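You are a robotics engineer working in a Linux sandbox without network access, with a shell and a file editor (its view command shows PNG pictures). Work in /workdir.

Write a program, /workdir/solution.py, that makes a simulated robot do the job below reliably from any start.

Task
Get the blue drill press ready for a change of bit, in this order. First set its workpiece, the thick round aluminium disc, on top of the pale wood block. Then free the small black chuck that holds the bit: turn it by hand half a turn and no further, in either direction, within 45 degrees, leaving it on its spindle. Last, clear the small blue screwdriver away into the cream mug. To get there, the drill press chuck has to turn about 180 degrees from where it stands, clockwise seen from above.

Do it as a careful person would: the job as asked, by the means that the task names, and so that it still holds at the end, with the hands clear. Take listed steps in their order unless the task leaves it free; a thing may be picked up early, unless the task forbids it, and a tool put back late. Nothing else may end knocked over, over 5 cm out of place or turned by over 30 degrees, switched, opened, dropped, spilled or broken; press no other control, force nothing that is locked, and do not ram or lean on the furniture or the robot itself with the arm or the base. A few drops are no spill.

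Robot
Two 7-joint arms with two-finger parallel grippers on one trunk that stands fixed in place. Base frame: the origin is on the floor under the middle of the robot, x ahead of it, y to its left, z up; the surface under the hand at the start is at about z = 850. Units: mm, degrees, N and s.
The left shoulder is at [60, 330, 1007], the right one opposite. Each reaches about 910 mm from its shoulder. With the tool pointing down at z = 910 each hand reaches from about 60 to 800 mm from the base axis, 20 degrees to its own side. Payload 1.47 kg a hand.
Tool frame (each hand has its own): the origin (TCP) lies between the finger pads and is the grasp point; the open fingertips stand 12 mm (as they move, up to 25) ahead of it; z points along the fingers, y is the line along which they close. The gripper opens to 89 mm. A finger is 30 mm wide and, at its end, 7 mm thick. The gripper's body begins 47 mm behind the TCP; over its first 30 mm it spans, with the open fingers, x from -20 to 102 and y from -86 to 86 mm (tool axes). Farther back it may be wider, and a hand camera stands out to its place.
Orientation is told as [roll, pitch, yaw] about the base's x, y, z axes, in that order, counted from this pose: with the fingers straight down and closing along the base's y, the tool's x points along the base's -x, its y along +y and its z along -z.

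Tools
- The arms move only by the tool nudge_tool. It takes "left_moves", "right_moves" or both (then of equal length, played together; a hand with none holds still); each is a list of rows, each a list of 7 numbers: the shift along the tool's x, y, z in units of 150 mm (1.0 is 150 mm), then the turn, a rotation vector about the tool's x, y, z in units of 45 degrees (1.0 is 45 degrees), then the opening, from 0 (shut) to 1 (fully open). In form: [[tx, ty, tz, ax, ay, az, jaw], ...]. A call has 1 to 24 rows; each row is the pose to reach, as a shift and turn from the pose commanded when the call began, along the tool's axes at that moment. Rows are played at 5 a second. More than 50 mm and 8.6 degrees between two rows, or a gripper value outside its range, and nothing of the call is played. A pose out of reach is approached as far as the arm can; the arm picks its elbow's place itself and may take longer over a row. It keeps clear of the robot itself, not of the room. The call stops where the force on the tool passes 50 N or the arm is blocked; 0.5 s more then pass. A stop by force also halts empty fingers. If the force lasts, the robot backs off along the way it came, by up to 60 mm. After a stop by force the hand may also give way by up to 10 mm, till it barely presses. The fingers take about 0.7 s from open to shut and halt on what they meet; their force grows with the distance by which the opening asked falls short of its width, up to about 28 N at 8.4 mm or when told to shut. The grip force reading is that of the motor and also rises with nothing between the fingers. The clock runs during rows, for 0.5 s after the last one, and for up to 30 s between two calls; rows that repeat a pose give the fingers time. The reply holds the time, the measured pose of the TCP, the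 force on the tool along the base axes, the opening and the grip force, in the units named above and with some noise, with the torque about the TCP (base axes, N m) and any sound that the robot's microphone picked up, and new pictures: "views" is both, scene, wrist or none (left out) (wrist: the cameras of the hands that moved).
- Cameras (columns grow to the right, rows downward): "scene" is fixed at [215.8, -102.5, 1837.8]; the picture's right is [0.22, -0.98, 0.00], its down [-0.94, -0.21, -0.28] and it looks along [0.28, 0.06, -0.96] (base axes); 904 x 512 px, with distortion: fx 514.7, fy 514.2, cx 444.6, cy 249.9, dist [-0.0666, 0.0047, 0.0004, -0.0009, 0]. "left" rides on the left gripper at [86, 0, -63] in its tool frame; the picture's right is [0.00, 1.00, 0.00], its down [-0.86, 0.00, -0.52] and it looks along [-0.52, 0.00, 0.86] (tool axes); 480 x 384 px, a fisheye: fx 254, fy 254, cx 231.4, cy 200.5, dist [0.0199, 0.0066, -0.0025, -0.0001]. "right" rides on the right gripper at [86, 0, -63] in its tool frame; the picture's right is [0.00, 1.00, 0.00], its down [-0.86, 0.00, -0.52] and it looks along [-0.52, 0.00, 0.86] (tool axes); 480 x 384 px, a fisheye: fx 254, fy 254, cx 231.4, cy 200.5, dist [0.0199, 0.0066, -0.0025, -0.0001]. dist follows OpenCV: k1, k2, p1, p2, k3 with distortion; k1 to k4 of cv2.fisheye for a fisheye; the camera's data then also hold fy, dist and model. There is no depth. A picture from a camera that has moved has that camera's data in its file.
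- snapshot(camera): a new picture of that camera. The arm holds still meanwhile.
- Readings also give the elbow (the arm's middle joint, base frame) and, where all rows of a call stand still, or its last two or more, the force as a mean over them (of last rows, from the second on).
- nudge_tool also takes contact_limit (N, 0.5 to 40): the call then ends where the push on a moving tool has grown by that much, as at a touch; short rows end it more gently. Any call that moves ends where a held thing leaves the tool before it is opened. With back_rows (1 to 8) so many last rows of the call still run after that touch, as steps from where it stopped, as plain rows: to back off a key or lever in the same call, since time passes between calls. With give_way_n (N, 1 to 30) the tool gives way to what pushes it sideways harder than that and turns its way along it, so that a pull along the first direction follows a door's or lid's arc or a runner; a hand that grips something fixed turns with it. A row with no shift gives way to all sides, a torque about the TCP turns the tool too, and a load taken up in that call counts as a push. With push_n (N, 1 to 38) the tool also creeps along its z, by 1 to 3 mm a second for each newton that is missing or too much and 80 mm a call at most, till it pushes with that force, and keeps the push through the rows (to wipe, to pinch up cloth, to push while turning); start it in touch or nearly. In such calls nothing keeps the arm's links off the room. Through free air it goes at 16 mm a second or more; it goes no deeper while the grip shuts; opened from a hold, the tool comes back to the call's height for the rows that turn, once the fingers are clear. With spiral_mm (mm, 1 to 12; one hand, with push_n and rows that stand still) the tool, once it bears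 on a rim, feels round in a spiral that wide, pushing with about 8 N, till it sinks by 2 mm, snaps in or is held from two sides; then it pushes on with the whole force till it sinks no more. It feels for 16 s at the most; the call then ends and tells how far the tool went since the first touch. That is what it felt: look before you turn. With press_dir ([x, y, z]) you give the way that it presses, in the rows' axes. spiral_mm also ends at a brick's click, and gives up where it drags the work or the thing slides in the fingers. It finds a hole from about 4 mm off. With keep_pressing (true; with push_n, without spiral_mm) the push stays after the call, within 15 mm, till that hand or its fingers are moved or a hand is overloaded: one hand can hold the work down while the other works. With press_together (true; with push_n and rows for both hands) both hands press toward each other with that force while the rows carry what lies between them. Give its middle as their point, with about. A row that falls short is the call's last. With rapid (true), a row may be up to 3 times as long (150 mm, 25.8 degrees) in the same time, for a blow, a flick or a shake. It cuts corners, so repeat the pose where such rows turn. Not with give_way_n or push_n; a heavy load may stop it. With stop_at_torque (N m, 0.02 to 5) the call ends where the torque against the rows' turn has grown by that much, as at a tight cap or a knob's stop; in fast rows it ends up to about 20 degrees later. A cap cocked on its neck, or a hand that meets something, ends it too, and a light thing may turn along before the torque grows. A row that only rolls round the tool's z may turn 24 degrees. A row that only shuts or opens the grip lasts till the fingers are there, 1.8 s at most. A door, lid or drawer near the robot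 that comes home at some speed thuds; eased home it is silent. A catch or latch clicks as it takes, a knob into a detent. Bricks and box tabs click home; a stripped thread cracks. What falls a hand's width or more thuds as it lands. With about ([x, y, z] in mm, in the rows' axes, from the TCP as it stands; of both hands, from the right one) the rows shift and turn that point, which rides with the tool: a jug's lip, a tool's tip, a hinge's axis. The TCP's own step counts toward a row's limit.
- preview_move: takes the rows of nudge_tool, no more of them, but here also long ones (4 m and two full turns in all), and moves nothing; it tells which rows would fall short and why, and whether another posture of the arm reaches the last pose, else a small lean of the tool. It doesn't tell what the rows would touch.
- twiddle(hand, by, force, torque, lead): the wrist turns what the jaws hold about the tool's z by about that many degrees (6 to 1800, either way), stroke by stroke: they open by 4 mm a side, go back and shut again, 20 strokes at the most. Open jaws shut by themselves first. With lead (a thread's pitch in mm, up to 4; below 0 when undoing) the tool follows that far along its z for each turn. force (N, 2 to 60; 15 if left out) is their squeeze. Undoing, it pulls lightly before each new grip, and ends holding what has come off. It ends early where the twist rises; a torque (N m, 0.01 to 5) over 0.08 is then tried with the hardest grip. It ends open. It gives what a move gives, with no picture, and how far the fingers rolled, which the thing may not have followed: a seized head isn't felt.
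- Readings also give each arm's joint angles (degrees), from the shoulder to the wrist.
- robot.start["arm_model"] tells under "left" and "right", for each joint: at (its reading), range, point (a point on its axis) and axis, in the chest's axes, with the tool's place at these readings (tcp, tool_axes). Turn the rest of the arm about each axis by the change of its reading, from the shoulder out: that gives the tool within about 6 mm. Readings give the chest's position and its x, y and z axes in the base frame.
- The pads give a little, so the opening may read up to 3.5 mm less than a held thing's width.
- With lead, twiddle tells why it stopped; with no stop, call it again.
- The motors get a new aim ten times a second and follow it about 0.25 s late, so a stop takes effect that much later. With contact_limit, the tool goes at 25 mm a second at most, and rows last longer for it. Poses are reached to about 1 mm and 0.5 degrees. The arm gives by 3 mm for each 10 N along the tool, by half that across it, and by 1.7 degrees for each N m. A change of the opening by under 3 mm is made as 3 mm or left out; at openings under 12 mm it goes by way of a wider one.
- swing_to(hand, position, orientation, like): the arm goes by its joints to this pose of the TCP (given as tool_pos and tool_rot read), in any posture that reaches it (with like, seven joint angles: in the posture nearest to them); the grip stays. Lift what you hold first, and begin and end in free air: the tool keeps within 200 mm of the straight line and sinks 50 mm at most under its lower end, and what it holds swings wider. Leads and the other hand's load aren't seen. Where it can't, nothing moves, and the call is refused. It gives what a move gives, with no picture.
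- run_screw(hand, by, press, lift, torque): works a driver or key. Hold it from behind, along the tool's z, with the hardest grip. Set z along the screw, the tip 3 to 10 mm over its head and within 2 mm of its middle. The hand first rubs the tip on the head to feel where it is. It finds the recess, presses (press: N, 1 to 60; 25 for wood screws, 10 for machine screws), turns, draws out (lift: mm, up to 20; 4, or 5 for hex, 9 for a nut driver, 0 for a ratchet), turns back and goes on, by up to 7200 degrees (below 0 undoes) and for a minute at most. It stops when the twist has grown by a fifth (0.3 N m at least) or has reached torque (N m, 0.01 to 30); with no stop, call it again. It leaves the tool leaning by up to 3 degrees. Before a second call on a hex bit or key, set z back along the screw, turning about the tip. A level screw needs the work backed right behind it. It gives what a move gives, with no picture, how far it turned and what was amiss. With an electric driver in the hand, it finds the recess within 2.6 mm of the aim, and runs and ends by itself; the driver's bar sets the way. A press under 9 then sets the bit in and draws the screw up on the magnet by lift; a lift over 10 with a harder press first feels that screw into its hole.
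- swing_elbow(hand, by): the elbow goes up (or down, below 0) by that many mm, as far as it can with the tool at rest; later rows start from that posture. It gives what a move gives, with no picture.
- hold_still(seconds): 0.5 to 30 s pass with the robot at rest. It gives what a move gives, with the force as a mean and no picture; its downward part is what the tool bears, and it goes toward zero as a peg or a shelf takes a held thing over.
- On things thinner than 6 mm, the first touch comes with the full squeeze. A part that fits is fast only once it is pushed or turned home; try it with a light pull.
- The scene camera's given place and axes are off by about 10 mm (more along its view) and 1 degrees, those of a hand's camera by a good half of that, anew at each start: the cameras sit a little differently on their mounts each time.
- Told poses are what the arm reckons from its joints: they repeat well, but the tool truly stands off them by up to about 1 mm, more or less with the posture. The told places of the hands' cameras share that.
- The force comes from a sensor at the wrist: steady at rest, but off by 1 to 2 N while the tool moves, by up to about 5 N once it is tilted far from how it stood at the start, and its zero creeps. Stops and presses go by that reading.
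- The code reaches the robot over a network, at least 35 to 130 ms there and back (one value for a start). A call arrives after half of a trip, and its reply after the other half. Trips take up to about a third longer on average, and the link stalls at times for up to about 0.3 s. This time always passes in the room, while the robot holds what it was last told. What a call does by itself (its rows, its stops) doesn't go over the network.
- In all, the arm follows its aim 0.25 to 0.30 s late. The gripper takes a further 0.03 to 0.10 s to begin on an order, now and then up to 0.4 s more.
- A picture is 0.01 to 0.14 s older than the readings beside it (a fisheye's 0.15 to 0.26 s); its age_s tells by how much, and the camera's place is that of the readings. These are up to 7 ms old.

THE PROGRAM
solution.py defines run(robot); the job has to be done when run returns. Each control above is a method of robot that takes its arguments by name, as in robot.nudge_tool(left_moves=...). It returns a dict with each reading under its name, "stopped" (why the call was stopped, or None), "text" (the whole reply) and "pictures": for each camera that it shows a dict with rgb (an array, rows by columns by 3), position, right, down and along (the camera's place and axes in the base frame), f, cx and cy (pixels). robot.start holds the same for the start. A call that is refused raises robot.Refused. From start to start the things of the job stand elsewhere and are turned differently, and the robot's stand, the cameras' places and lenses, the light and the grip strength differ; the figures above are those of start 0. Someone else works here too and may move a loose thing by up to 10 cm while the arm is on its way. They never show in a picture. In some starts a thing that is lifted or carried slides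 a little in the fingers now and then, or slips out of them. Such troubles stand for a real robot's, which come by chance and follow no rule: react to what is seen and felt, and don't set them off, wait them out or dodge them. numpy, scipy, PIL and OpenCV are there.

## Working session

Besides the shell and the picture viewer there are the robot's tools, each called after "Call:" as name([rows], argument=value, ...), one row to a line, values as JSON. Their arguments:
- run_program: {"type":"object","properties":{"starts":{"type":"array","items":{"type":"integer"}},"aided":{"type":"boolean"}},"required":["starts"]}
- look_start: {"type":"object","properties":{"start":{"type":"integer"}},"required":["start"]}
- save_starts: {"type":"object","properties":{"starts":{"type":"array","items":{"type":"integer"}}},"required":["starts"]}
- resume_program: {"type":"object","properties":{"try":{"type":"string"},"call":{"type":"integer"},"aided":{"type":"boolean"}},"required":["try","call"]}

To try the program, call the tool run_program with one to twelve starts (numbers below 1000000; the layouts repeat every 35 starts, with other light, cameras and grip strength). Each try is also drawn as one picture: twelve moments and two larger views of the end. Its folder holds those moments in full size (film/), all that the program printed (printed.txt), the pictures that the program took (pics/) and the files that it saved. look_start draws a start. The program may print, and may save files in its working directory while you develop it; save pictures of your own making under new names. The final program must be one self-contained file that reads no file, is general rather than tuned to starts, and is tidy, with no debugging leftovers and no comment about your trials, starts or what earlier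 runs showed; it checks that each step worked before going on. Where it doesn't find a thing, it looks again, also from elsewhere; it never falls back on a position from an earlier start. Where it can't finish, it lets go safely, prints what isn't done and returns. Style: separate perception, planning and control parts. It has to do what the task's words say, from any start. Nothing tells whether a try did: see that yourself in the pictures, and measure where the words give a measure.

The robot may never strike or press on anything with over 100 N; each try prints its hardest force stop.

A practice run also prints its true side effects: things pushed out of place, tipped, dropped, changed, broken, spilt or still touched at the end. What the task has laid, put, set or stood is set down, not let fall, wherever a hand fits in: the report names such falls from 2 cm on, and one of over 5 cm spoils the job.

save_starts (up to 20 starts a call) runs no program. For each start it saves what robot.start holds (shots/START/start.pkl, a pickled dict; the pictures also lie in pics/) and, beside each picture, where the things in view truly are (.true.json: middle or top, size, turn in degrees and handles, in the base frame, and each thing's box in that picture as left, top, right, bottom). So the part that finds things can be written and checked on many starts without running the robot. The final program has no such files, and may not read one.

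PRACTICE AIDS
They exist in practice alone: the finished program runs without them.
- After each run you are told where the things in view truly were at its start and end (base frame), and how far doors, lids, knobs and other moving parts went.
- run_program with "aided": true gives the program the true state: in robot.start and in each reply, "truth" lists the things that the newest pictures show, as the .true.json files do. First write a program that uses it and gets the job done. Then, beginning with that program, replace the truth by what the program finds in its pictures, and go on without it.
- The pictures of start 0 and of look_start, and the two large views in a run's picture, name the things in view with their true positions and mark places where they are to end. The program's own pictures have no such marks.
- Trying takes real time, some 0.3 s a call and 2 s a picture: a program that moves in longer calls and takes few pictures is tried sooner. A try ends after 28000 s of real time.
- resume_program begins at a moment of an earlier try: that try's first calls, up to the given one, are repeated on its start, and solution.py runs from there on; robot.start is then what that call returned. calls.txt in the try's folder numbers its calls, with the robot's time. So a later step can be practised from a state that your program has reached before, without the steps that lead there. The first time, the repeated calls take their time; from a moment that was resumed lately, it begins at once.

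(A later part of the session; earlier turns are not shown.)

Call:
run_program(starts=[112,113,114,115,116,117,118,119,120,121,122,123])

```text
start 112: the program ran to its end; ended at 244 s after 161 calls; force stops 0; side effects: none; picture: runs/031_start112/film.png
truly, at the start (base frame, mm): aluminium paperweight middle [640.0, -180.0, 897.0], turned 90.0 degrees; wood block middle [350.0, -337.0, 871.0], turned -175.0 degrees; drill press chuck middle [640.0, -180.0, 1002.0], turned to 0.0 degrees (shut 0.0, open 360.0); trimmer screwdriver middle [458.0, 16.0, 856.0], turned 116.0 degrees; mug middle [485.0, 151.0, 897.0], turned 162.0 degrees; drill press power switch middle [589.0, -180.0, 1142.0], turned to -24.0 degrees (shut -24.0, open 24.0); drill press feed handle middle [602.0, -209.0, 1060.0], slid to -0.0 (shut 0.0, open 52.0); pliers middle [357.0, 182.0, 858.0], turned 95.0 degrees; jack adapter middle [529.0, 45.0, 854.0], turned 127.0 degrees
truly, at the end (base frame, mm): aluminium paperweight middle [350.0, -340.0, 905.0], turned 20.0 degrees; wood block middle [350.0, -337.0, 871.0], turned -175.0 degrees; drill press chuck middle [640.0, -180.0, 1002.0], turned to 189.9 degrees (shut 0.0, open 360.0); trimmer screwdriver middle [503.0, 146.0, 906.0], turned 179.0 degrees; mug middle [485.0, 151.0, 897.0], turned 162.0 degrees; duster middle [351.0, 653.0, 851.0], its own corners [[420.0, 578.0, 851.0], [414.0, 726.0, 852.0], [286.0, 725.0, 851.0], [293.0, 577.0, 851.0]], 100% lying open; board holder middle [500.0, 660.0, 877.0], turned -90.0 degrees; soldering iron cord middle [489.0, 499.0, 858.0]
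truly, parts that move: drill press chuck turns from 0 (shut) to 360 (open) degrees: 0 at the start, 0 to 189.9 on the way, 189.9 at the end; drill press power switch turns from -24 (shut) to 24 (open) degrees: -24 at the start, -24 to -24 on the way, -24 at the end; drill press feed handle slides from 0 (shut) to 52 (open) mm: -0 at the start, -0 to -0 on the way, -0 at the end; hot air stand heat knob turns from 65 (shut) to 205 (open) degrees: 65 at the start, 65 to 65 on the way, 65 at the end; hot air stand power switch turns from -24 (shut) to 24 (open) degrees: -24 at the start, -24 to -24 on the way, -24 at the end; soldering station heat knob turns from 65 (shut) to 205 (open) degrees: 65 at the start, 65 to 65 on the way, 65 at the end
Done.

start 113: the program ran to its end; ended at 245 s after 161 calls; force stops 0; side effects: none; picture: runs/031_start113/film.png
truly, at the start (base frame, mm): aluminium paperweight middle [740.0, -80.0, 897.0], turned 90.0 degrees; wood block middle [589.0, -291.0, 871.0], turned -19.0 degrees; drill press chuck middle [740.0, -80.0, 1002.0], turned to 0.0 degrees (shut 0.0, open 360.0); trimmer screwdriver middle [428.0, -73.0, 856.0], turned -63.0 degrees; mug middle [603.0, 252.0, 897.0], turned 90.0 degrees; pliers middle [457.0, 282.0, 858.0], turned 95.0 degrees; drill press power switch middle [688.0, -80.0, 1142.0], turned to -24.0 degrees (shut -24.0, open 24.0); drill press feed handle middle [702.0, -109.0, 1060.0], slid to -0.0 (shut 0.0, open 52.0); jack adapter middle [629.0, 145.0, 854.0], turned 127.0 degrees
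truly, at the end (base frame, mm): aluminium paperweight middle [596.0, -296.0, 905.0], turned 69.0 degrees; wood block middle [589.0, -291.0, 871.0], turned -19.0 degrees; drill press chuck middle [740.0, -80.0, 1002.0], turned to 180.3 degrees (shut 0.0, open 360.0); trimmer screwdriver middle [605.0, 233.0, 906.0], turned -160.0 degrees; mug middle [603.0, 252.0, 897.0], turned 90.0 degrees; duster middle [451.0, 753.0, 851.0], its own corners [[520.0, 678.0, 851.0], [514.0, 826.0, 852.0], [386.0, 825.0, 851.0], [393.0, 677.0, 851.0]], 100% lying open
truly, parts that move: drill press chuck turns from 0 (shut) to 360 (open) degrees: 0 at the start, 0 to 180.3 on the way, 180.3 at the end; drill press power switch turns from -24 (shut) to 24 (open) degrees: -24 at the start, -24 to -24 on the way, -24 at the end; drill press feed handle slides from 0 (shut) to 52 (open) mm: -0 at the start, -0 to -0 on the way, -0 at the end; hot air stand heat knob turns from 65 (shut) to 205 (open) degrees: 65 at the start, 65 to 65 on the way, 65 at the end; hot air stand power switch turns from -24 (shut) to 24 (open) degrees: -24 at the start, -24 to -24 on the way, -24 at the end; top pedestal drawer slides from 0 (shut) to 455 (open) mm: 0 at the start, 0 to 0 on the way, 0 at the end
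Done.

start 114: the program ran to its end; ended at 251 s after 164 calls; force stops 0; side effects: none; picture: runs/031_start114/film.png
truly, at the start (base frame, mm): aluminium paperweight middle [640.0, -80.0, 897.0], turned 90.0 degrees; wood block middle [341.0, -187.0, 871.0], turned -144.0 degrees; drill press chuck middle [640.0, -80.0, 1002.0], turned to 0.0 degrees (shut 0.0, open 360.0); trimmer screwdriver middle [298.0, 46.0, 856.0], turned -107.0 degrees; mug middle [479.0, 308.0, 897.0], turned 15.0 degrees; drill press power switch middle [588.0, -80.0, 1142.0], turned to -24.0 degrees (shut -24.0, open 24.0); drill press feed handle middle [602.0, -110.0, 1060.0], slid to -0.0 (shut 0.0, open 52.0); pliers middle [358.0, 282.0, 858.0], turned 95.0 degrees; jack adapter middle [529.0, 145.0, 854.0], turned 127.0 degrees
truly, at the end (base frame, mm): aluminium paperweight middle [341.0, -186.0, 905.0], turned 39.0 degrees; wood block middle [341.0, -187.0, 871.0], turned -144.0 degrees; drill press chuck middle [640.0, -80.0, 1002.0], turned to 189.5 degrees (shut 0.0, open 360.0); trimmer screwdriver middle [468.0, 302.0, 908.0], turned -114.0 degrees; mug middle [479.0, 308.0, 897.0], turned 15.0 degrees; duster middle [352.0, 753.0, 851.0], its own corners [[420.0, 678.0, 851.0], [414.0, 826.0, 852.0], [287.0, 825.0, 851.0], [293.0, 677.0, 851.0]], 100% lying open; soldering iron cord middle [489.0, 599.0, 858.0]; soldering iron middle [574.0, 530.0, 895.0], turned 0.0 degrees; wire offcut middle [401.0, 380.0, 852.0], turned -105.0 degrees
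truly, parts that move: drill press chuck turns from 0 (shut) to 360 (open) degrees: 0 at the start, 0 to 189.7 on the way, 189.5 at the end; drill press power switch turns from -24 (shut) to 24 (open) degrees: -24 at the start, -24 to -24 on the way, -24 at the end; drill press feed handle slides from 0 (shut) to 52 (open) mm: -0 at the start, -0 to -0 on the way, -0 at the end; hot air stand heat knob turns from 65 (shut) to 205 (open) degrees: 65 at the start, 65 to 65 on the way, 65 at the end; hot air stand power switch turns from -24 (shut) to 24 (open) degrees: -24 at the start, -24 to -24 on the way, -24 at the end; top pedestal drawer slides from 0 (shut) to 455 (open) mm: 0 at the start, 0 to 0 on the way, 0 at the end; soldering station heat knob turns from 65 (shut) to 205 (open) degrees: 65 at the start, 65 to 65 on the way, 65 at the end
Done.

start 115: the program ran to its end; ended at 252 s after 168 calls; force stops 0; side effects: none; picture: runs/031_start115/film.png
truly, at the start (base frame, mm): aluminium paperweight middle [690.0, -30.0, 897.0], turned 90.0 degrees; wood block middle [565.0, -206.0, 871.0], turned 128.0 degrees; drill press chuck middle [690.0, -30.0, 1002.0], turned to 0.0 degrees (shut 0.0, open 360.0); trimmer screwdriver middle [503.0, 29.0, 856.0], turned 55.0 degrees; mug middle [560.0, 312.0, 897.0], turned 168.0 degrees; drill press power switch middle [638.0, -30.0, 1142.0], turned to -24.0 degrees (shut -24.0, open 24.0); drill press feed handle middle [652.0, -59.0, 1060.0], slid to -0.0 (shut 0.0, open 52.0); pliers middle [407.0, 332.0, 858.0], turned 95.0 degrees; jack adapter middle [579.0, 195.0, 854.0], turned 127.0 degrees; wire offcut middle [451.0, 431.0, 852.0], turned -105.0 degrees
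truly, at the end (base frame, mm): aluminium paperweight middle [566.0, -205.0, 905.0], turned 90.0 degrees; wood block middle [565.0, -206.0, 871.0], turned 128.0 degrees; drill press chuck middle [690.0, -30.0, 1002.0], turned to 175.2 degrees (shut 0.0, open 360.0); trimmer screwdriver middle [580.0, 308.0, 906.0], turned 135.0 degrees; mug middle [560.0, 312.0, 897.0], turned 168.0 degrees; duster middle [401.0, 803.0, 851.0], its own corners [[470.0, 728.0, 851.0], [464.0, 876.0, 852.0], [336.0, 875.0, 851.0], [342.0, 727.0, 851.0]], 100% lying open
truly, parts that move: drill press chuck turns from 0 (shut) to 360 (open) degrees: 0 at the start, -4.7 to 175.3 on the way, 175.2 at the end; drill press power switch turns from -24 (shut) to 24 (open) degrees: -24 at the start, -24 to -24 on the way, -24 at the end; drill press feed handle slides from 0 (shut) to 52 (open) mm: -0 at the start, -0 to -0 on the way, -0 at the end; hot air stand heat knob turns from 65 (shut) to 205 (open) degrees: 65 at the start, 65 to 65 on the way, 65 at the end; hot air stand power switch turns from -24 (shut) to 24 (open) degrees: -24 at the start, -24 to -24 on the way, -24 at the end
Done.

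start 116: the program ran to its end; ended at 242 s after 162 calls; force stops 0; side effects: none; picture: runs/031_start116/film.png
truly, at the start (base frame, mm): aluminium paperweight middle [690.0, -80.0, 897.0], turned 90.0 degrees; wood block middle [449.0, -117.0, 871.0], turned -72.0 degrees; drill press chuck middle [690.0, -80.0, 1002.0], turned to 0.0 degrees (shut 0.0, open 360.0); trimmer screwdriver middle [591.0, 49.0, 856.0], turned -16.0 degrees; mug middle [568.0, 299.0, 897.0], turned -65.0 degrees; drill press power switch middle [638.0, -80.0, 1142.0], turned to -24.0 degrees (shut -24.0, open 24.0); drill press feed handle middle [652.0, -110.0, 1060.0], slid to -0.0 (shut 0.0, open 52.0); pliers middle [408.0, 282.0, 858.0], turned 95.0 degrees; jack adapter middle [579.0, 145.0, 854.0], turned 127.0 degrees; wire offcut middle [451.0, 380.0, 852.0], turned -105.0 degrees; brass tip cleaner middle [530.0, 440.0, 870.0], turned 90.0 degrees
truly, at the end (base frame, mm): aluminium paperweight middle [448.0, -116.0, 905.0], turned 80.0 degrees; wood block middle [449.0, -117.0, 871.0], turned -72.0 degrees; drill press chuck middle [690.0, -80.0, 1002.0], turned to 186.0 degrees (shut 0.0, open 360.0); trimmer screwdriver middle [566.0, 310.0, 907.0], turned -143.0 degrees; mug middle [568.0, 299.0, 897.0], turned -65.0 degrees; duster middle [402.0, 753.0, 851.0], its own corners [[470.0, 678.0, 851.0], [464.0, 826.0, 852.0], [337.0, 825.0, 851.0], [343.0, 677.0, 851.0]], 100% lying open
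truly, parts that move: drill press chuck turns from 0 (shut) to 360 (open) degrees: 0 at the start, 0 to 186 on the way, 186 at the end; drill press power switch turns from -24 (shut) to 24 (open) degrees: -24 at the start, -24 to -24 on the way, -24 at the end; drill press feed handle slides from 0 (shut) to 52 (open) mm: -0 at the start, -0 to -0 on the way, -0 at the end; hot air stand heat knob turns from 65 (shut) to 205 (open) degrees: 65 at the start, 65 to 65 on the way, 65 at the end; hot air stand power switch turns from -24 (shut) to 24 (open) degrees: -24 at the start, -24 to -24 on the way, -24 at the end
Done.

start 117: the program ran to its end; ended at 256 s after 165 calls; force stops 0; side effects: none; picture: runs/031_start117/film.png
truly, at the start (base frame, mm): aluminium paperweight middle [840.0, -80.0, 897.0], turned 90.0 degrees; wood block middle [598.0, -210.0, 871.0], turned 149.0 degrees; drill press chuck middle [840.0, -80.0, 1002.0], turned to 0.0 degrees (shut 0.0, open 360.0); trimmer screwdriver middle [536.0, -39.0, 856.0], turned 10.0 degrees; mug middle [667.0, 262.0, 897.0], turned 92.0 degrees; pliers middle [558.0, 282.0, 858.0], turned 95.0 degrees
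truly, at the end (base frame, mm): aluminium paperweight middle [598.0, -211.0, 905.0], turned 40.0 degrees; wood block middle [598.0, -210.0, 871.0], turned 149.0 degrees; drill press chuck middle [840.0, -80.0, 1002.0], turned to 165.4 degrees (shut 0.0, open 360.0); trimmer screwdriver middle [669.0, 243.0, 906.0], turned 121.0 degrees; mug middle [667.0, 262.0, 897.0], turned 92.0 degrees
truly, parts that move: drill press chuck turns from 0 (shut) to 360 (open) degrees: 0 at the start, -14.8 to 165.4 on the way, 165.4 at the end; drill press power switch turns from -24 (shut) to 24 (open) degrees: -24 at the start, -24 to -24 on the way, -24 at the end; drill press feed handle slides from 0 (shut) to 52 (open) mm: -0 at the start, -0 to -0 on the way, -0 at the end; hot air stand heat knob turns from 65 (shut) to 205 (open) degrees: 65 at the start, 65 to 65 on the way, 65 at the end; hot air stand power switch turns from -24 (shut) to 24 (open) degrees: -24 at the start, -24 to -24 on the way, -24 at the end
Done.

start 118: the program ran to its end; ended at 250 s after 165 calls; force stops 0; side effects: none; picture: runs/031_start118/film.png
truly, at the start (base frame, mm): aluminium paperweight middle [740.0, -80.0, 897.0], turned 90.0 degrees; wood block middle [451.0, -34.0, 871.0], turned 18.0 degrees; drill press chuck middle [740.0, -80.0, 1002.0], turned to 0.0 degrees (shut 0.0, open 360.0); trimmer screwdriver middle [622.0, 29.0, 856.0], turned -85.0 degrees; mug middle [605.0, 269.0, 897.0], turned 45.0 degrees; drill press power switch middle [688.0, -80.0, 1142.0], turned to -24.0 degrees (shut -24.0, open 24.0); pliers middle [457.0, 282.0, 858.0], turned 95.0 degrees; drill press feed handle middle [702.0, -109.0, 1060.0], slid to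 -0.0 (shut 0.0, open 52.0); wire offcut middle [501.0, 381.0, 852.0], turned -105.0 degrees; jack adapter middle [629.0, 145.0, 854.0], turned 127.0 degrees
truly, at the end (base frame, mm): aluminium paperweight middle [450.0, -35.0, 905.0], turned 70.0 degrees; wood block middle [451.0, -34.0, 871.0], turned 18.0 degrees; drill press chuck middle [740.0, -80.0, 1002.0], turned to 180.3 degrees (shut 0.0, open 360.0); trimmer screwdriver middle [593.0, 257.0, 906.0], turned -135.0 degrees; mug middle [605.0, 269.0, 897.0], turned 45.0 degrees; duster middle [451.0, 753.0, 851.0], its own corners [[520.0, 678.0, 851.0], [514.0, 826.0, 852.0], [386.0, 825.0, 851.0], [393.0, 677.0, 851.0]], 100% lying open
truly, parts that move: drill press chuck turns from 0 (shut) to 360 (open) degrees: 0 at the start, 0 to 180.3 on the way, 180.3 at the end; drill press power switch turns from -24 (shut) to 24 (open) degrees: -24 at the start, -24 to -24 on the way, -24 at the end; drill press feed handle slides from 0 (shut) to 52 (open) mm: -0 at the start, -0 to -0 on the way, -0 at the end; hot air stand heat knob turns from 65 (shut) to 205 (open) degrees: 65 at the start, 65 to 65 on the way, 65 at the end; hot air stand power switch turns from -24 (shut) to 24 (open) degrees: -24 at the start, -24 to -24 on the way, -24 at the end
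Done.

start 119: the program ran to its end; ended at 238 s after 159 calls; force stops 0; side effects: none; picture: runs/031_start119/film.png
truly, at the start (base frame, mm): aluminium paperweight middle [690.0, -130.0, 897.0], turned 90.0 degrees; wood block middle [434.0, -265.0, 871.0], turned -70.0 degrees; drill press chuck middle [690.0, -130.0, 1002.0], turned to 0.0 degrees (shut 0.0, open 360.0); trimmer screwdriver middle [414.0, -80.0, 856.0], turned -143.0 degrees; mug middle [556.0, 258.0, 897.0], turned -61.0 degrees; drill press power switch middle [638.0, -130.0, 1142.0], turned to -24.0 degrees (shut -24.0, open 24.0); pliers middle [408.0, 232.0, 858.0], turned 95.0 degrees; drill press feed handle middle [652.0, -160.0, 1060.0], slid to -0.0 (shut 0.0, open 52.0); jack adapter middle [579.0, 95.0, 854.0], turned 127.0 degrees; brass tip cleaner middle [530.0, 390.0, 870.0], turned 90.0 degrees
truly, at the end (base frame, mm): aluminium paperweight middle [434.0, -267.0, 905.0], turned 38.0 degrees; wood block middle [434.0, -265.0, 871.0], turned -70.0 degrees; drill press chuck middle [690.0, -130.0, 1002.0], turned to 184.8 degrees (shut 0.0, open 360.0); trimmer screwdriver middle [545.0, 277.0, 907.0], turned -120.0 degrees; mug middle [556.0, 258.0, 897.0], turned -61.0 degrees; duster middle [402.0, 703.0, 851.0], its own corners [[470.0, 628.0, 851.0], [464.0, 776.0, 852.0], [337.0, 775.0, 851.0], [343.0, 627.0, 851.0]], 100% lying open
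truly, parts that move: drill press chuck turns from 0 (shut) to 360 (open) degrees: 0 at the start, 0 to 184.8 on the way, 184.8 at the end; drill press power switch turns from -24 (shut) to 24 (open) degrees: -24 at the start, -24 to -24 on the way, -24 at the end; drill press feed handle slides from 0 (shut) to 52 (open) mm: -0 at the start, -0 to -0 on the way, -0 at the end; soldering station heat knob turns from 65 (shut) to 205 (open) degrees: 65 at the start, 65 to 65 on the way, 65 at the end; hot air stand heat knob turns from 65 (shut) to 205 (open) degrees: 65 at the start, 65 to 65 on the way, 65 at the end; hot air stand power switch turns from -24 (shut) to 24 (open) degrees: -24 at the start, -24 to -24 on the way, -24 at the end; soldering station power switch turns from -24 (shut) to 24 (open) degrees: -24 at the start, -24 to -24 on the way, -24 at the end
Done.

start 120: the program ran to its end; ended at 262 s after 170 calls; force stops 0; side effects: none; picture: runs/031_start120/film.png
truly, at the start (base frame, mm): aluminium paperweight middle [740.0, 20.0, 897.0], turned 90.0 degrees; wood block middle [483.0, -40.0, 871.0], turned -179.0 degrees; drill press chuck middle [740.0, 20.0, 1002.0], turned to 0.0 degrees (shut 0.0, open 360.0); trimmer screwdriver middle [593.0, -14.0, 856.0], turned 91.0 degrees; mug middle [514.0, 146.0, 897.0], turned -56.0 degrees; drill press power switch middle [688.0, 20.0, 1142.0], turned to -24.0 degrees (shut -24.0, open 24.0); drill press feed handle middle [702.0, -10.0, 1060.0], slid to -0.0 (shut 0.0, open 52.0); pliers middle [458.0, 382.0, 858.0], turned 95.0 degrees
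truly, at the end (base frame, mm): aluminium paperweight middle [484.0, -41.0, 905.0], turned 64.0 degrees; wood block middle [483.0, -40.0, 871.0], turned -179.0 degrees; drill press chuck middle [740.0, 20.0, 1002.0], turned to 166.1 degrees (shut 0.0, open 360.0); trimmer screwdriver middle [504.0, 164.0, 907.0], turned -160.0 degrees; mug middle [514.0, 146.0, 897.0], turned -56.0 degrees
truly, parts that move: drill press chuck turns from 0 (shut) to 360 (open) degrees: 0 at the start, -13.7 to 166.1 on the way, 166.1 at the end; drill press power switch turns from -24 (shut) to 24 (open) degrees: -24 at the start, -24 to -24 on the way, -24 at the end; drill press feed handle slides from 0 (shut) to 52 (open) mm: -0 at the start, -0 to -0 on the way, -0 at the end; hot air stand heat knob turns from 65 (shut) to 205 (open) degrees: 65 at the start, 65 to 65 on the way, 65 at the end; hot air stand power switch turns from -24 (shut) to 24 (open) degrees: -24 at the start, -24 to -24 on the way, -24 at the end
Done.

start 121: the program ran to its end; ended at 238 s after 159 calls; force stops 0; side effects: none; picture: runs/031_start121/film.png
truly, at the start (base frame, mm): aluminium paperweight middle [640.0, -180.0, 897.0], turned 90.0 degrees; wood block middle [445.0, -281.0, 871.0], turned -168.0 degrees; drill press chuck middle [640.0, -180.0, 1002.0], turned to 0.0 degrees (shut 0.0, open 360.0); trimmer screwdriver middle [487.0, -124.0, 856.0], turned -47.0 degrees; mug middle [497.0, 161.0, 897.0], turned -152.0 degrees; drill press power switch middle [589.0, -180.0, 1142.0], turned to -24.0 degrees (shut -24.0, open 24.0); drill press feed handle middle [602.0, -209.0, 1060.0], slid to -0.0 (shut 0.0, open 52.0); alkaline battery middle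 [805.0, 115.0, 1370.0], turned -90.0 degrees; jack adapter middle [529.0, 45.0, 854.0], turned 127.0 degrees; rechargeable battery middle [805.0, 187.0, 1370.0], turned -90.0 degrees; pliers middle [357.0, 182.0, 858.0], turned 95.0 degrees; rechargeable battery middle [824.0, 188.0, 1370.0], turned -90.0 degrees; parts tray middle [847.0, 151.0, 1375.0], turned -90.0 degrees; hot air stand heat knob middle [709.0, 100.0, 902.0], turned to 65.0 degrees (shut 65.0, open 205.0); rechargeable battery middle [849.0, 187.0, 1370.0], turned -90.0 degrees; parts tray middle [847.0, -79.0, 1375.0], turned -90.0 degrees
truly, at the end (base frame, mm): aluminium paperweight middle [446.0, -282.0, 905.0], turned 45.0 degrees; wood block middle [445.0, -281.0, 871.0], turned -168.0 degrees; drill press chuck middle [640.0, -180.0, 1002.0], turned to 190.2 degrees (shut 0.0, open 360.0); trimmer screwdriver middle [514.0, 168.0, 906.0], turned 176.0 degrees; mug middle [497.0, 161.0, 897.0], turned -152.0 degrees; duster middle [351.0, 653.0, 851.0], its own corners [[420.0, 578.0, 851.0], [414.0, 726.0, 852.0], [286.0, 725.0, 851.0], [293.0, 577.0, 851.0]], 100% lying open; board holder middle [500.0, 660.0, 877.0], turned -90.0 degrees; soldering iron cord middle [489.0, 499.0, 858.0]
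truly, parts that move: drill press chuck turns from 0 (shut) to 360 (open) degrees: 0 at the start, 0 to 190.2 on the way, 190.2 at the end; drill press power switch turns from -24 (shut) to 24 (open) degrees: -24 at the start, -24 to -24 on the way, -24 at the end; drill press feed handle slides from 0 (shut) to 52 (open) mm: -0 at the start, -0 to -0 on the way, -0 at the end; hot air stand heat knob turns from 65 (shut) to 205 (open) degrees: 65 at the start, 65 to 65 on the way, 65 at the end; soldering station heat knob turns from 65 (shut) to 205 (open) degrees: 65 at the start, 65 to 65 on the way, 65 at the end; soldering station power switch turns from -24 (shut) to 24 (open) degrees: -24 at the start, -24 to -24 on the way, -24 at the end; hot air stand power switch turns from -24 (shut) to 24 (open) degrees: -24 at the start, -24 to -24 on the way, -24 at the end
Done.

start 122: the program ran to its end; ended at 269 s after 181 calls; force stops 0; side effects: none; picture: runs/031_start122/film.png
truly, at the start (base frame, mm): aluminium paperweight middle [740.0, -80.0, 897.0], turned 90.0 degrees; wood block middle [555.0, -286.0, 871.0], turned 26.0 degrees; drill press chuck middle [740.0, -80.0, 1002.0], turned to 0.0 degrees (shut 0.0, open 360.0); trimmer screwdriver middle [421.0, 8.0, 856.0], turned -68.0 degrees; mug middle [584.0, 326.0, 897.0], turned 170.0 degrees; drill press power switch middle [688.0, -80.0, 1142.0], turned to -24.0 degrees (shut -24.0, open 24.0); drill press feed handle middle [702.0, -110.0, 1060.0], slid to -0.0 (shut 0.0, open 52.0); pliers middle [458.0, 282.0, 858.0], turned 95.0 degrees
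truly, at the end (base frame, mm): aluminium paperweight middle [555.0, -285.0, 905.0], turned 59.0 degrees; wood block middle [555.0, -286.0, 871.0], turned 26.0 degrees; drill press chuck middle [740.0, -80.0, 1002.0], turned to 179.9 degrees (shut 0.0, open 360.0); trimmer screwdriver middle [602.0, 325.0, 906.0], turned -133.0 degrees; mug middle [584.0, 326.0, 897.0], turned 170.0 degrees; duster middle [452.0, 753.0, 851.0], its own corners [[520.0, 678.0, 851.0], [514.0, 826.0, 852.0], [387.0, 825.0, 851.0], [393.0, 677.0, 851.0]], 100% lying open
truly, parts that move: drill press chuck turns from 0 (shut) to 360 (open) degrees: 0 at the start, -0.2 to 179.9 on the way, 179.9 at the end; drill press power switch turns from -24 (shut) to 24 (open) degrees: -24 at the start, -24 to -24 on the way, -24 at the end; drill press feed handle slides from 0 (shut) to 52 (open) mm: -0 at the start, -0 to -0 on the way, -0 at the end; hot air stand heat knob turns from 65 (shut) to 205 (open) degrees: 65 at the start, 65 to 65 on the way, 65 at the end; hot air stand power switch turns from -24 (shut) to 24 (open) degrees: -24 at the start, -24 to -24 on the way, -24 at the end; soldering station heat knob turns from 65 (shut) to 205 (open) degrees: 65 at the start, 65 to 65 on the way, 65 at the end
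move_disc: the disc slipped out
Done.

start 123: the program ran to its end; ended at 271 s after 170 calls; force stops 0; side effects: none; picture: runs/031_start123/film.png
truly, at the start (base frame, mm): aluminium paperweight middle [640.0, 20.0, 897.0], turned 90.0 degrees; wood block middle [442.0, -199.0, 871.0], turned 0.0 degrees; drill press chuck middle [640.0, 20.0, 1002.0], turned to 0.0 degrees (shut 0.0, open 360.0); trimmer screwdriver middle [609.0, 170.0, 856.0], turned 53.0 degrees; mug middle [705.0, 183.0, 897.0], turned -91.0 degrees; drill press power switch middle [588.0, 20.0, 1142.0], turned to -24.0 degrees (shut -24.0, open 24.0); drill press feed handle middle [602.0, -10.0, 1060.0], slid to -0.0 (shut 0.0, open 52.0); jack adapter middle [529.0, 245.0, 854.0], turned 127.0 degrees
truly, at the end (base frame, mm): aluminium paperweight middle [442.0, -199.0, 905.0], turned 50.0 degrees; wood block middle [442.0, -199.0, 871.0], turned 0.0 degrees; drill press chuck middle [640.0, 20.0, 1002.0], turned to 170.1 degrees (shut 0.0, open 360.0); trimmer screwdriver middle [706.0, 204.0, 907.0], turned -145.0 degrees; mug middle [705.0, 183.0, 897.0], turned -91.0 degrees; wire offcut middle [401.0, 480.0, 852.0], turned -105.0 degrees; brass tip cleaner middle [480.0, 540.0, 870.0], turned 90.0 degrees; pliers middle [358.0, 382.0, 858.0], turned 95.0 degrees; soldering iron middle [574.0, 630.0, 895.0], turned 0.0 degrees; soldering iron cord middle [489.0, 699.0, 858.0]
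truly, parts that move: drill press chuck turns from 0 (shut) to 360 (open) degrees: 0 at the start, -9.8 to 170.1 on the way, 170.1 at the end; drill press power switch turns from -24 (shut) to 24 (open) degrees: -24 at the start, -24 to -24 on the way, -24 at the end; drill press feed handle slides from 0 (shut) to 52 (open) mm: -0 at the start, -0 to -0 on the way, -0 at the end; hot air stand heat knob turns from 65 (shut) to 205 (open) degrees: 65 at the start, 65 to 65 on the way, 65 at the end; hot air stand power switch turns from -24 (shut) to 24 (open) degrees: -24 at the start, -24 to -24 on the way, -24 at the end
Done.
```

Call:
run_program(starts=[124,125,126,127,128,129,130,131,132,133,134,135])

```text
start 124: the program ran to its end; ended at 282 s after 189 calls; force stops 0; side effects: none; picture: runs/032_start124/film.png
truly, at the start (base frame, mm): aluminium paperweight middle [640.0, -130.0, 897.0], turned 90.0 degrees; wood block middle [434.0, -326.0, 871.0], turned 71.0 degrees; drill press chuck middle [640.0, -130.0, 1002.0], turned to 0.0 degrees (shut 0.0, open 360.0); trimmer screwdriver middle [455.0, -160.0, 856.0], turned -146.0 degrees; mug middle [501.0, 274.0, 897.0], turned 152.0 degrees; drill press power switch middle [589.0, -130.0, 1142.0], turned to -24.0 degrees (shut -24.0, open 24.0); drill press feed handle middle [602.0, -159.0, 1060.0], slid to -0.0 (shut 0.0, open 52.0); pliers middle [357.0, 232.0, 858.0], turned 95.0 degrees; jack adapter middle [529.0, 95.0, 854.0], turned 127.0 degrees
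truly, at the end (base frame, mm): aluminium paperweight middle [436.0, -325.0, 905.0], turned 17.0 degrees; wood block middle [434.0, -326.0, 871.0], turned 71.0 degrees; drill press chuck middle [640.0, -130.0, 1002.0], turned to 190.1 degrees (shut 0.0, open 360.0); trimmer screwdriver middle [517.0, 268.0, 906.0], turned -133.0 degrees; mug middle [501.0, 274.0, 897.0], turned 152.0 degrees; duster middle [351.0, 703.0, 851.0], its own corners [[420.0, 628.0, 851.0], [414.0, 776.0, 852.0], [286.0, 775.0, 851.0], [293.0, 627.0, 851.0]], 100% lying open; soldering iron cord middle [489.0, 549.0, 858.0]; board holder middle [500.0, 710.0, 877.0], turned -90.0 degrees
truly, parts that move: drill press chuck turns from 0 (shut) to 360 (open) degrees: 0 at the start, 0 to 190.2 on the way, 190.1 at the end; drill press power switch turns from -24 (shut) to 24 (open) degrees: -24 at the start, -24 to -24 on the way, -24 at the end; drill press feed handle slides from 0 (shut) to 52 (open) mm: -0 at the start, -0 to -0 on the way, -0 at the end; soldering station heat knob turns from 65 (shut) to 205 (open) degrees: 65 at the start, 65 to 65 on the way, 65 at the end; hot air stand heat knob turns from 65 (shut) to 205 (open) degrees: 65 at the start, 65 to 65 on the way, 65 at the end; hot air stand power switch turns from -24 (shut) to 24 (open) degrees: -24 at the start, -24 to -24 on the way, -24 at the end
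move_disc: the disc slipped out
Done.

start 125: the program ran to its end; ended at 308 s after 194 calls; force stops 0; side effects: none; picture: runs/032_start125/film.png
truly, at the start (base frame, mm): aluminium paperweight middle [790.0, -30.0, 897.0], turned 90.0 degrees; wood block middle [708.0, -168.0, 871.0], turned -19.0 degrees; drill press chuck middle [790.0, -30.0, 1002.0], turned to 0.0 degrees (shut 0.0, open 360.0); trimmer screwdriver middle [675.0, 76.0, 856.0], turned 116.0 degrees; mug middle [662.0, 288.0, 897.0], turned -172.0 degrees; drill press power switch middle [738.0, -30.0, 1142.0], turned to -24.0 degrees (shut -24.0, open 24.0); drill press feed handle middle [752.0, -59.0, 1060.0], slid to -0.0 (shut 0.0, open 52.0); pliers middle [507.0, 332.0, 858.0], turned 95.0 degrees
truly, at the end (base frame, mm): aluminium paperweight middle [692.0, -161.0, 905.0], turned 110.0 degrees; wood block middle [708.0, -168.0, 871.0], turned -19.0 degrees; drill press chuck middle [790.0, -30.0, 1002.0], turned to 165.9 degrees (shut 0.0, open 360.0); trimmer screwdriver middle [679.0, 285.0, 907.0], turned 144.0 degrees; mug middle [662.0, 288.0, 897.0], turned -172.0 degrees
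truly, parts that move: drill press chuck turns from 0 (shut) to 360 (open) degrees: 0 at the start, -14.8 to 165.9 on the way, 165.9 at the end; drill press power switch turns from -24 (shut) to 24 (open) degrees: -24 at the start, -24 to -24 on the way, -24 at the end; drill press feed handle slides from 0 (shut) to 52 (open) mm: -0 at the start, -0 to -0 on the way, -0 at the end; hot air stand heat knob turns from 65 (shut) to 205 (open) degrees: 65 at the start, 65 to 65 on the way, 65 at the end; hot air stand power switch turns from -24 (shut) to 24 (open) degrees: -24 at the start, -24 to -24 on the way, -24 at the end
Done.

start 126: the program ran to its end; ended at 256 s after 167 calls; force stops 0; side effects: none; picture: runs/032_start126/film.png
truly, at the start (base frame, mm): aluminium paperweight middle [640.0, -130.0, 897.0], turned 90.0 degrees; wood block middle [329.0, -275.0, 871.0], turned 102.0 degrees; drill press chuck middle [640.0, -130.0, 1002.0], turned to 0.0 degrees (shut 0.0, open 360.0); trimmer screwdriver middle [507.0, 24.0, 856.0], turned 14.0 degrees; mug middle [649.0, 37.0, 897.0], turned 24.0 degrees; drill press power switch middle [589.0, -130.0, 1142.0], turned to -24.0 degrees (shut -24.0, open 24.0); drill press feed handle middle [602.0, -159.0, 1060.0], slid to -0.0 (shut 0.0, open 52.0); pliers middle [357.0, 232.0, 858.0], turned 95.0 degrees
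truly, at the end (base frame, mm): aluminium paperweight middle [330.0, -275.0, 905.0], turned 29.0 degrees; wood block middle [329.0, -275.0, 871.0], turned 102.0 degrees; drill press chuck middle [640.0, -130.0, 1002.0], turned to 189.7 degrees (shut 0.0, open 360.0); trimmer screwdriver middle [634.0, 28.0, 906.0], turned 178.0 degrees; mug middle [649.0, 37.0, 897.0], turned 24.0 degrees; duster middle [351.0, 703.0, 851.0], its own corners [[420.0, 628.0, 851.0], [414.0, 776.0, 852.0], [286.0, 775.0, 851.0], [293.0, 627.0, 851.0]], 100% lying open; soldering iron cord middle [489.0, 549.0, 858.0]; board holder middle [500.0, 710.0, 877.0], turned -90.0 degrees
truly, parts that move: drill press chuck turns from 0 (shut) to 360 (open) degrees: 0 at the start, 0 to 189.7 on the way, 189.7 at the end; drill press power switch turns from -24 (shut) to 24 (open) degrees: -24 at the start, -24 to -24 on the way, -24 at the end; drill press feed handle slides from 0 (shut) to 52 (open) mm: -0 at the start, -0 to -0 on the way, -0 at the end; hot air stand heat knob turns from 65 (shut) to 205 (open) degrees: 65 at the start, 65 to 65 on the way, 65 at the end; hot air stand power switch turns from -24 (shut) to 24 (open) degrees: -24 at the start, -24 to -24 on the way, -24 at the end; soldering station heat knob turns from 65 (shut) to 205 (open) degrees: 65 at the start, 65 to 65 on the way, 65 at the end; soldering station power switch turns from -24 (shut) to 24 (open) degrees: -24 at the start, -24 to -24 on the way, -24 at the end
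Done.

start 127: the program ran to its end; ended at 245 s after 162 calls; force stops 0; side effects: none; picture: runs/032_start127/film.png
truly, at the start (base frame, mm): aluminium paperweight middle [740.0, -180.0, 897.0], turned 90.0 degrees; wood block middle [464.0, -253.0, 871.0], turned -105.0 degrees; drill press chuck middle [740.0, -180.0, 1002.0], turned to 0.0 degrees (shut 0.0, open 360.0); trimmer screwdriver middle [712.0, -30.0, 856.0], turned 15.0 degrees; mug middle [573.0, 211.0, 897.0], turned 68.0 degrees; drill press power switch middle [689.0, -180.0, 1142.0], turned to -24.0 degrees (shut -24.0, open 24.0); drill press feed handle middle [702.0, -209.0, 1060.0], slid to -0.0 (shut 0.0, open 52.0); pliers middle [457.0, 182.0, 858.0], turned 95.0 degrees
truly, at the end (base frame, mm): aluminium paperweight middle [464.0, -253.0, 905.0], turned 39.0 degrees; wood block middle [464.0, -253.0, 871.0], turned -105.0 degrees; drill press chuck middle [740.0, -180.0, 1002.0], turned to 189.8 degrees (shut 0.0, open 360.0); trimmer screwdriver middle [566.0, 187.0, 907.0], turned 171.0 degrees; mug middle [573.0, 211.0, 897.0], turned 68.0 degrees; duster middle [451.0, 653.0, 851.0], its own corners [[520.0, 578.0, 851.0], [514.0, 726.0, 852.0], [386.0, 725.0, 851.0], [393.0, 577.0, 851.0]], 100% lying open
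truly, parts that move: drill press chuck turns from 0 (shut) to 360 (open) degrees: 0 at the start, 0 to 190 on the way, 189.8 at the end; drill press power switch turns from -24 (shut) to 24 (open) degrees: -24 at the start, -24 to -24 on the way, -24 at the end; drill press feed handle slides from 0 (shut) to 52 (open) mm: -0 at the start, -0 to -0 on the way, -0 at the end; hot air stand heat knob turns from 65 (shut) to 205 (open) degrees: 65 at the start, 65 to 65 on the way, 65 at the end; hot air stand power switch turns from -24 (shut) to 24 (open) degrees: -24 at the start, -24 to -24 on the way, -24 at the end
Done.

start 128: the program ran to its end; ended at 244 s after 159 calls; force stops 0; side effects: none; picture: runs/032_start128/film.png
truly, at the start (base frame, mm): aluminium paperweight middle [690.0, -30.0, 897.0], turned 90.0 degrees; wood block middle [359.0, 1.0, 871.0], turned 87.0 degrees; drill press chuck middle [690.0, -30.0, 1002.0], turned to 0.0 degrees (shut 0.0, open 360.0); trimmer screwdriver middle [549.0, 98.0, 856.0], turned -19.0 degrees; mug middle [729.0, 109.0, 897.0], turned -12.0 degrees; drill press power switch middle [638.0, -30.0, 1142.0], turned to -24.0 degrees (shut -24.0, open 24.0); drill press feed handle middle [652.0, -59.0, 1060.0], slid to -0.0 (shut 0.0, open 52.0); pliers middle [407.0, 332.0, 858.0], turned 95.0 degrees
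truly, at the end (base frame, mm): aluminium paperweight middle [359.0, 2.0, 905.0], turned 70.0 degrees; wood block middle [359.0, 1.0, 871.0], turned 87.0 degrees; drill press chuck middle [690.0, -30.0, 1002.0], turned to 179.9 degrees (shut 0.0, open 360.0); trimmer screwdriver middle [714.0, 107.0, 907.0], turned 174.0 degrees; mug middle [729.0, 109.0, 897.0], turned -12.0 degrees; duster middle [401.0, 803.0, 851.0], its own corners [[470.0, 728.0, 851.0], [464.0, 876.0, 852.0], [336.0, 875.0, 851.0], [342.0, 727.0, 851.0]], 100% lying open; wire offcut middle [451.0, 431.0, 852.0], turned -105.0 degrees
truly, parts that move: drill press chuck turns from 0 (shut) to 360 (open) degrees: 0 at the start, -0.1 to 179.9 on the way, 179.9 at the end; drill press power switch turns from -24 (shut) to 24 (open) degrees: -24 at the start, -24 to -24 on the way, -24 at the end; drill press feed handle slides from 0 (shut) to 52 (open) mm: -0 at the start, -0 to -0 on the way, -0 at the end; hot air stand heat knob turns from 65 (shut) to 205 (open) degrees: 65 at the start, 65 to 65 on the way, 65 at the end; hot air stand power switch turns from -24 (shut) to 24 (open) degrees: -24 at the start, -24 to -24 on the way, -24 at the end
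Done.

start 129: the program ran to its end; ended at 275 s after 168 calls; force stops 0; side effects: none; picture: runs/032_start129/film.png
truly, at the start (base frame, mm): aluminium paperweight middle [640.0, 20.0, 897.0], turned 90.0 degrees; wood block middle [387.0, -145.0, 871.0], turned 165.0 degrees; drill press chuck middle [640.0, 20.0, 1002.0], turned to 0.0 degrees (shut 0.0, open 360.0); trimmer screwdriver middle [464.0, 148.0, 856.0], turned 32.0 degrees; mug middle [467.0, 371.0, 897.0], turned -155.0 degrees; drill press power switch middle [588.0, 20.0, 1142.0], turned to -24.0 degrees (shut -24.0, open 24.0); pliers middle [358.0, 382.0, 858.0], turned 95.0 degrees; drill press feed handle middle [602.0, -10.0, 1060.0], slid to -0.0 (shut 0.0, open 52.0); jack adapter middle [529.0, 245.0, 854.0], turned 127.0 degrees
truly, at the end (base frame, mm): aluminium paperweight middle [387.0, -147.0, 905.0], turned 36.0 degrees; wood block middle [387.0, -145.0, 871.0], turned 165.0 degrees; drill press chuck middle [640.0, 20.0, 1002.0], turned to 170.2 degrees (shut 0.0, open 360.0); trimmer screwdriver middle [486.0, 377.0, 907.0], turned -150.0 degrees; mug middle [467.0, 371.0, 897.0], turned -154.0 degrees; wire offcut middle [401.0, 480.0, 852.0], turned -105.0 degrees; brass tip cleaner middle [480.0, 540.0, 870.0], turned 90.0 degrees; pliers middle [358.0, 382.0, 858.0], turned 95.0 degrees; soldering iron middle [574.0, 630.0, 895.0], turned 0.0 degrees; soldering iron cord middle [489.0, 699.0, 858.0]
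truly, parts that move: drill press chuck turns from 0 (shut) to 360 (open) degrees: 0 at the start, -10 to 170.3 on the way, 170.2 at the end; drill press power switch turns from -24 (shut) to 24 (open) degrees: -24 at the start, -24 to -24 on the way, -24 at the end; drill press feed handle slides from 0 (shut) to 52 (open) mm: -0 at the start, -0 to -0 on the way, -0 at the end; hot air stand heat knob turns from 65 (shut) to 205 (open) degrees: 65 at the start, 65 to 65 on the way, 65 at the end; hot air stand power switch turns from -24 (shut) to 24 (open) degrees: -24 at the start, -24 to -24 on the way, -24 at the end
Done.

start 130: the program ran to its end; ended at 246 s after 160 calls; force stops 0; side effects: none; picture: runs/032_start130/film.png
truly, at the start (base frame, mm): aluminium paperweight middle [840.0, -80.0, 897.0], turned 90.0 degrees; wood block middle [552.0, -270.0, 871.0], turned -77.0 degrees; drill press chuck middle [840.0, -80.0, 1002.0], turned to 0.0 degrees (shut 0.0, open 360.0); trimmer screwdriver middle [657.0, -154.0, 856.0], turned -46.0 degrees; mug middle [654.0, 280.0, 897.0], turned -72.0 degrees
truly, at the end (base frame, mm): aluminium paperweight middle [552.0, -271.0, 905.0], turned 30.0 degrees; wood block middle [552.0, -270.0, 871.0], turned -77.0 degrees; drill press chuck middle [840.0, -80.0, 1002.0], turned to 165.6 degrees (shut 0.0, open 360.0); trimmer screwdriver middle [651.0, 295.0, 906.0], turned 76.0 degrees; mug middle [654.0, 280.0, 897.0], turned -72.0 degrees
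truly, parts that move: drill press chuck turns from 0 (shut) to 360 (open) degrees: 0 at the start, -14.7 to 165.6 on the way, 165.6 at the end; drill press power switch turns from -24 (shut) to 24 (open) degrees: -24 at the start, -24 to -24 on the way, -24 at the end; drill press feed handle slides from 0 (shut) to 52 (open) mm: -0 at the start, -0 to -0 on the way, -0 at the end; hot air stand heat knob turns from 65 (shut) to 205 (open) degrees: 65 at the start, 65 to 65 on the way, 65 at the end; hot air stand power switch turns from -24 (shut) to 24 (open) degrees: -24 at the start, -24 to -24 on the way, -24 at the end
Done.

start 131: the program ran to its end; ended at 240 s after 164 calls; force stops 0; side effects: none; picture: runs/032_start131/film.png
truly, at the start (base frame, mm): aluminium paperweight middle [690.0, -130.0, 897.0], turned 90.0 degrees; wood block middle [631.0, -326.0, 871.0], turned -10.0 degrees; drill press chuck middle [690.0, -130.0, 1002.0], turned to 0.0 degrees (shut 0.0, open 360.0); trimmer screwdriver middle [543.0, -111.0, 856.0], turned -168.0 degrees; mug middle [642.0, -3.0, 899.0], turned 0.0 degrees; pliers middle [407.0, 232.0, 858.0], turned 95.0 degrees; drill press power switch middle [639.0, -130.0, 1142.0], turned to -24.0 degrees (shut -24.0, open 24.0); drill press feed handle middle [652.0, -159.0, 1060.0], slid to -0.0 (shut 0.0, open 52.0); jack adapter middle [579.0, 95.0, 854.0], turned 127.0 degrees; wire offcut middle [451.0, 331.0, 852.0], turned -105.0 degrees
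truly, at the end (base frame, mm): aluminium paperweight middle [631.0, -327.0, 905.0], turned 59.0 degrees; wood block middle [631.0, -326.0, 871.0], turned -10.0 degrees; drill press chuck middle [690.0, -130.0, 1002.0], turned to 190.1 degrees (shut 0.0, open 360.0); trimmer screwdriver middle [625.0, -2.0, 907.0], turned 160.0 degrees; mug middle [642.0, -3.0, 899.0], turned 0.0 degrees; duster middle [401.0, 703.0, 851.0], its own corners [[470.0, 628.0, 851.0], [464.0, 776.0, 852.0], [336.0, 775.0, 851.0], [343.0, 627.0, 851.0]], 100% lying open
truly, parts that move: drill press chuck turns from 0 (shut) to 360 (open) degrees: 0 at the start, 0 to 190.3 on the way, 190.1 at the end; drill press power switch turns from -24 (shut) to 24 (open) degrees: -24 at the start, -24 to -24 on the way, -24 at the end; drill press feed handle slides from 0 (shut) to 52 (open) mm: -0 at the start, -0 to -0 on the way, -0 at the end; soldering station heat knob turns from 65 (shut) to 205 (open) degrees: 65 at the start, 65 to 65 on the way, 65 at the end; hot air stand heat knob turns from 65 (shut) to 205 (open) degrees: 65 at the start, 65 to 65 on the way, 65 at the end; hot air stand power switch turns from -24 (shut) to 24 (open) degrees: -24 at the start, -24 to -24 on the way, -24 at the end
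Done.

start 132: the program ran to its end; ended at 247 s after 162 calls; force stops 0; side effects: none; picture: runs/032_start132/film.png
truly, at the start (base frame, mm): aluminium paperweight middle [790.0, -130.0, 897.0], turned 90.0 degrees; wood block middle [645.0, -236.0, 871.0], turned -45.0 degrees; drill press chuck middle [790.0, -130.0, 1002.0], turned to 0.0 degrees (shut 0.0, open 360.0); trimmer screwdriver middle [497.0, -58.0, 856.0], turned 164.0 degrees; mug middle [607.0, 194.0, 897.0], turned 91.0 degrees; drill press power switch middle [739.0, -130.0, 1142.0], turned to -24.0 degrees (shut -24.0, open 24.0); drill press feed handle middle [752.0, -159.0, 1060.0], slid to -0.0 (shut 0.0, open 52.0); pliers middle [507.0, 232.0, 858.0], turned 95.0 degrees
truly, at the end (base frame, mm): aluminium paperweight middle [646.0, -235.0, 905.0], turned 90.0 degrees; wood block middle [645.0, -236.0, 871.0], turned -45.0 degrees; drill press chuck middle [790.0, -130.0, 1002.0], turned to 180.2 degrees (shut 0.0, open 360.0); trimmer screwdriver middle [609.0, 172.0, 907.0], turned 172.0 degrees; mug middle [607.0, 194.0, 897.0], turned 91.0 degrees
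truly, parts that move: drill press chuck turns from 0 (shut) to 360 (open) degrees: 0 at the start, 0 to 180.2 on the way, 180.2 at the end; drill press power switch turns from -24 (shut) to 24 (open) degrees: -24 at the start, -24 to -24 on the way, -24 at the end; drill press feed handle slides from 0 (shut) to 52 (open) mm: -0 at the start, -0 to -0 on the way, -0 at the end; hot air stand heat knob turns from 65 (shut) to 205 (open) degrees: 65 at the start, 65 to 65 on the way, 65 at the end; hot air stand power switch turns from -24 (shut) to 24 (open) degrees: -24 at the start, -24 to -24 on the way, -24 at the end
Done.

start 133: the program ran to its end; ended at 250 s after 169 calls; force stops 0; side effects: none; picture: runs/032_start133/film.png
truly, at the start (base frame, mm): aluminium paperweight middle [740.0, 20.0, 897.0], turned 90.0 degrees; wood block middle [449.0, -187.0, 871.0], turned 179.0 degrees; drill press chuck middle [740.0, 20.0, 1002.0], turned to 0.0 degrees (shut 0.0, open 360.0); trimmer screwdriver middle [564.0, -6.0, 856.0], turned -70.0 degrees; mug middle [761.0, 183.0, 897.0], turned 135.0 degrees; drill press power switch middle [688.0, 20.0, 1142.0], turned to -24.0 degrees (shut -24.0, open 24.0); drill press feed handle middle [702.0, -10.0, 1060.0], slid to -0.0 (shut 0.0, open 52.0); pliers middle [458.0, 382.0, 858.0], turned 95.0 degrees
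truly, at the end (base frame, mm): aluminium paperweight middle [448.0, -187.0, 905.0], turned 21.0 degrees; wood block middle [449.0, -187.0, 871.0], turned 179.0 degrees; drill press chuck middle [740.0, 20.0, 1002.0], turned to 165.0 degrees (shut 0.0, open 360.0); trimmer screwdriver middle [777.0, 167.0, 907.0], turned -173.0 degrees; mug middle [761.0, 183.0, 897.0], turned 135.0 degrees
truly, parts that move: drill press chuck turns from 0 (shut) to 360 (open) degrees: 0 at the start, -14.9 to 165.1 on the way, 165 at the end; drill press power switch turns from -24 (shut) to 24 (open) degrees: -24 at the start, -24 to -24 on the way, -24 at the end; drill press feed handle slides from 0 (shut) to 52 (open) mm: -0 at the start, -0 to -0 on the way, -0 at the end; hot air stand heat knob turns from 65 (shut) to 205 (open) degrees: 65 at the start, 65 to 65 on the way, 65 at the end; hot air stand power switch turns from -24 (shut) to 24 (open) degrees: -24 at the start, -24 to -24 on the way, -24 at the end
Done.

start 134: the program ran to its end; ended at 256 s after 167 calls; force stops 0; side effects: none; picture: runs/032_start134/film.png
truly, at the start (base frame, mm): aluminium paperweight middle [640.0, 20.0, 897.0], turned 90.0 degrees; wood block middle [431.0, -34.0, 871.0], turned -144.0 degrees; drill press chuck middle [640.0, 20.0, 1002.0], turned to 0.0 degrees (shut 0.0, open 360.0); trimmer screwdriver middle [484.0, 98.0, 856.0], turned 41.0 degrees; mug middle [492.0, 407.0, 897.0], turned 91.0 degrees; drill press power switch middle [588.0, 20.0, 1142.0], turned to -24.0 degrees (shut -24.0, open 24.0); drill press feed handle middle [602.0, -10.0, 1060.0], slid to -0.0 (shut 0.0, open 52.0); pliers middle [358.0, 382.0, 858.0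], turned 95.0 degrees; jack adapter middle [529.0, 245.0, 854.0], turned 127.0 degrees
truly, at the end (base frame, mm): aluminium paperweight middle [432.0, -35.0, 905.0], turned 70.0 degrees; wood block middle [431.0, -34.0, 871.0], turned -144.0 degrees; drill press chuck middle [640.0, 20.0, 1002.0], turned to 170.5 degrees (shut 0.0, open 360.0); trimmer screwdriver middle [496.0, 391.0, 907.0], turned 142.0 degrees; mug middle [492.0, 407.0, 897.0], turned 91.0 degrees; wire offcut middle [401.0, 480.0, 852.0], turned -105.0 degrees; brass tip cleaner middle [480.0, 540.0, 870.0], turned 90.0 degrees; pliers middle [358.0, 382.0, 858.0], turned 95.0 degrees; soldering iron middle [574.0, 630.0, 895.0], turned 0.0 degrees; soldering iron cord middle [489.0, 699.0, 858.0]
truly, parts that move: drill press chuck turns from 0 (shut) to 360 (open) degrees: 0 at the start, -9.9 to 170.5 on the way, 170.5 at the end; drill press power switch turns from -24 (shut) to 24 (open) degrees: -24 at the start, -24 to -24 on the way, -24 at the end; drill press feed handle slides from 0 (shut) to 52 (open) mm: -0 at the start, -0 to -0 on the way, -0 at the end; hot air stand heat knob turns from 65 (shut) to 205 (open) degrees: 65 at the start, 65 to 65 on the way, 65 at the end; hot air stand power switch turns from -24 (shut) to 24 (open) degrees: -24 at the start, -24 to -24 on the way, -24 at the end
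Done.

start 135: the program ran to its end; ended at 255 s after 165 calls; force stops 0; side effects: none; picture: runs/032_start135/film.png
truly, at the start (base frame, mm): aluminium paperweight middle [840.0, -80.0, 897.0], turned 90.0 degrees; wood block middle [653.0, -316.0, 871.0], turned 172.0 degrees; drill press chuck middle [840.0, -80.0, 1002.0], turned to 0.0 degrees (shut 0.0, open 360.0); trimmer screwdriver middle [665.0, -92.0, 856.0], turned -86.0 degrees; mug middle [688.0, 250.0, 897.0], turned -51.0 degrees; pliers middle [557.0, 282.0, 858.0], turned 95.0 degrees; drill press power switch middle [788.0, -80.0, 1142.0], turned to -24.0 degrees (shut -24.0, open 24.0)
truly, at the end (base frame, mm): aluminium paperweight middle [655.0, -317.0, 905.0], turned 60.0 degrees; wood block middle [653.0, -316.0, 871.0], turned 172.0 degrees; drill press chuck middle [840.0, -80.0, 1002.0], turned to 165.3 degrees (shut 0.0, open 360.0); trimmer screwdriver middle [675.0, 269.0, 907.0], turned -132.0 degrees; mug middle [688.0, 250.0, 897.0], turned -51.0 degrees
truly, parts that move: drill press chuck turns from 0 (shut) to 360 (open) degrees: 0 at the start, -14.8 to 165.3 on the way, 165.3 at the end; drill press power switch turns from -24 (shut) to 24 (open) degrees: -24 at the start, -24 to -24 on the way, -24 at the end; drill press feed handle slides from 0 (shut) to 52 (open) mm: -0 at the start, -0 to -0 on the way, -0 at the end; hot air stand heat knob turns from 65 (shut) to 205 (open) degrees: 65 at the start, 65 to 65 on the way, 65 at the end; hot air stand power switch turns from -24 (shut) to 24 (open) degrees: -24 at the start, -24 to -24 on the way, -24 at the end
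Done.
```

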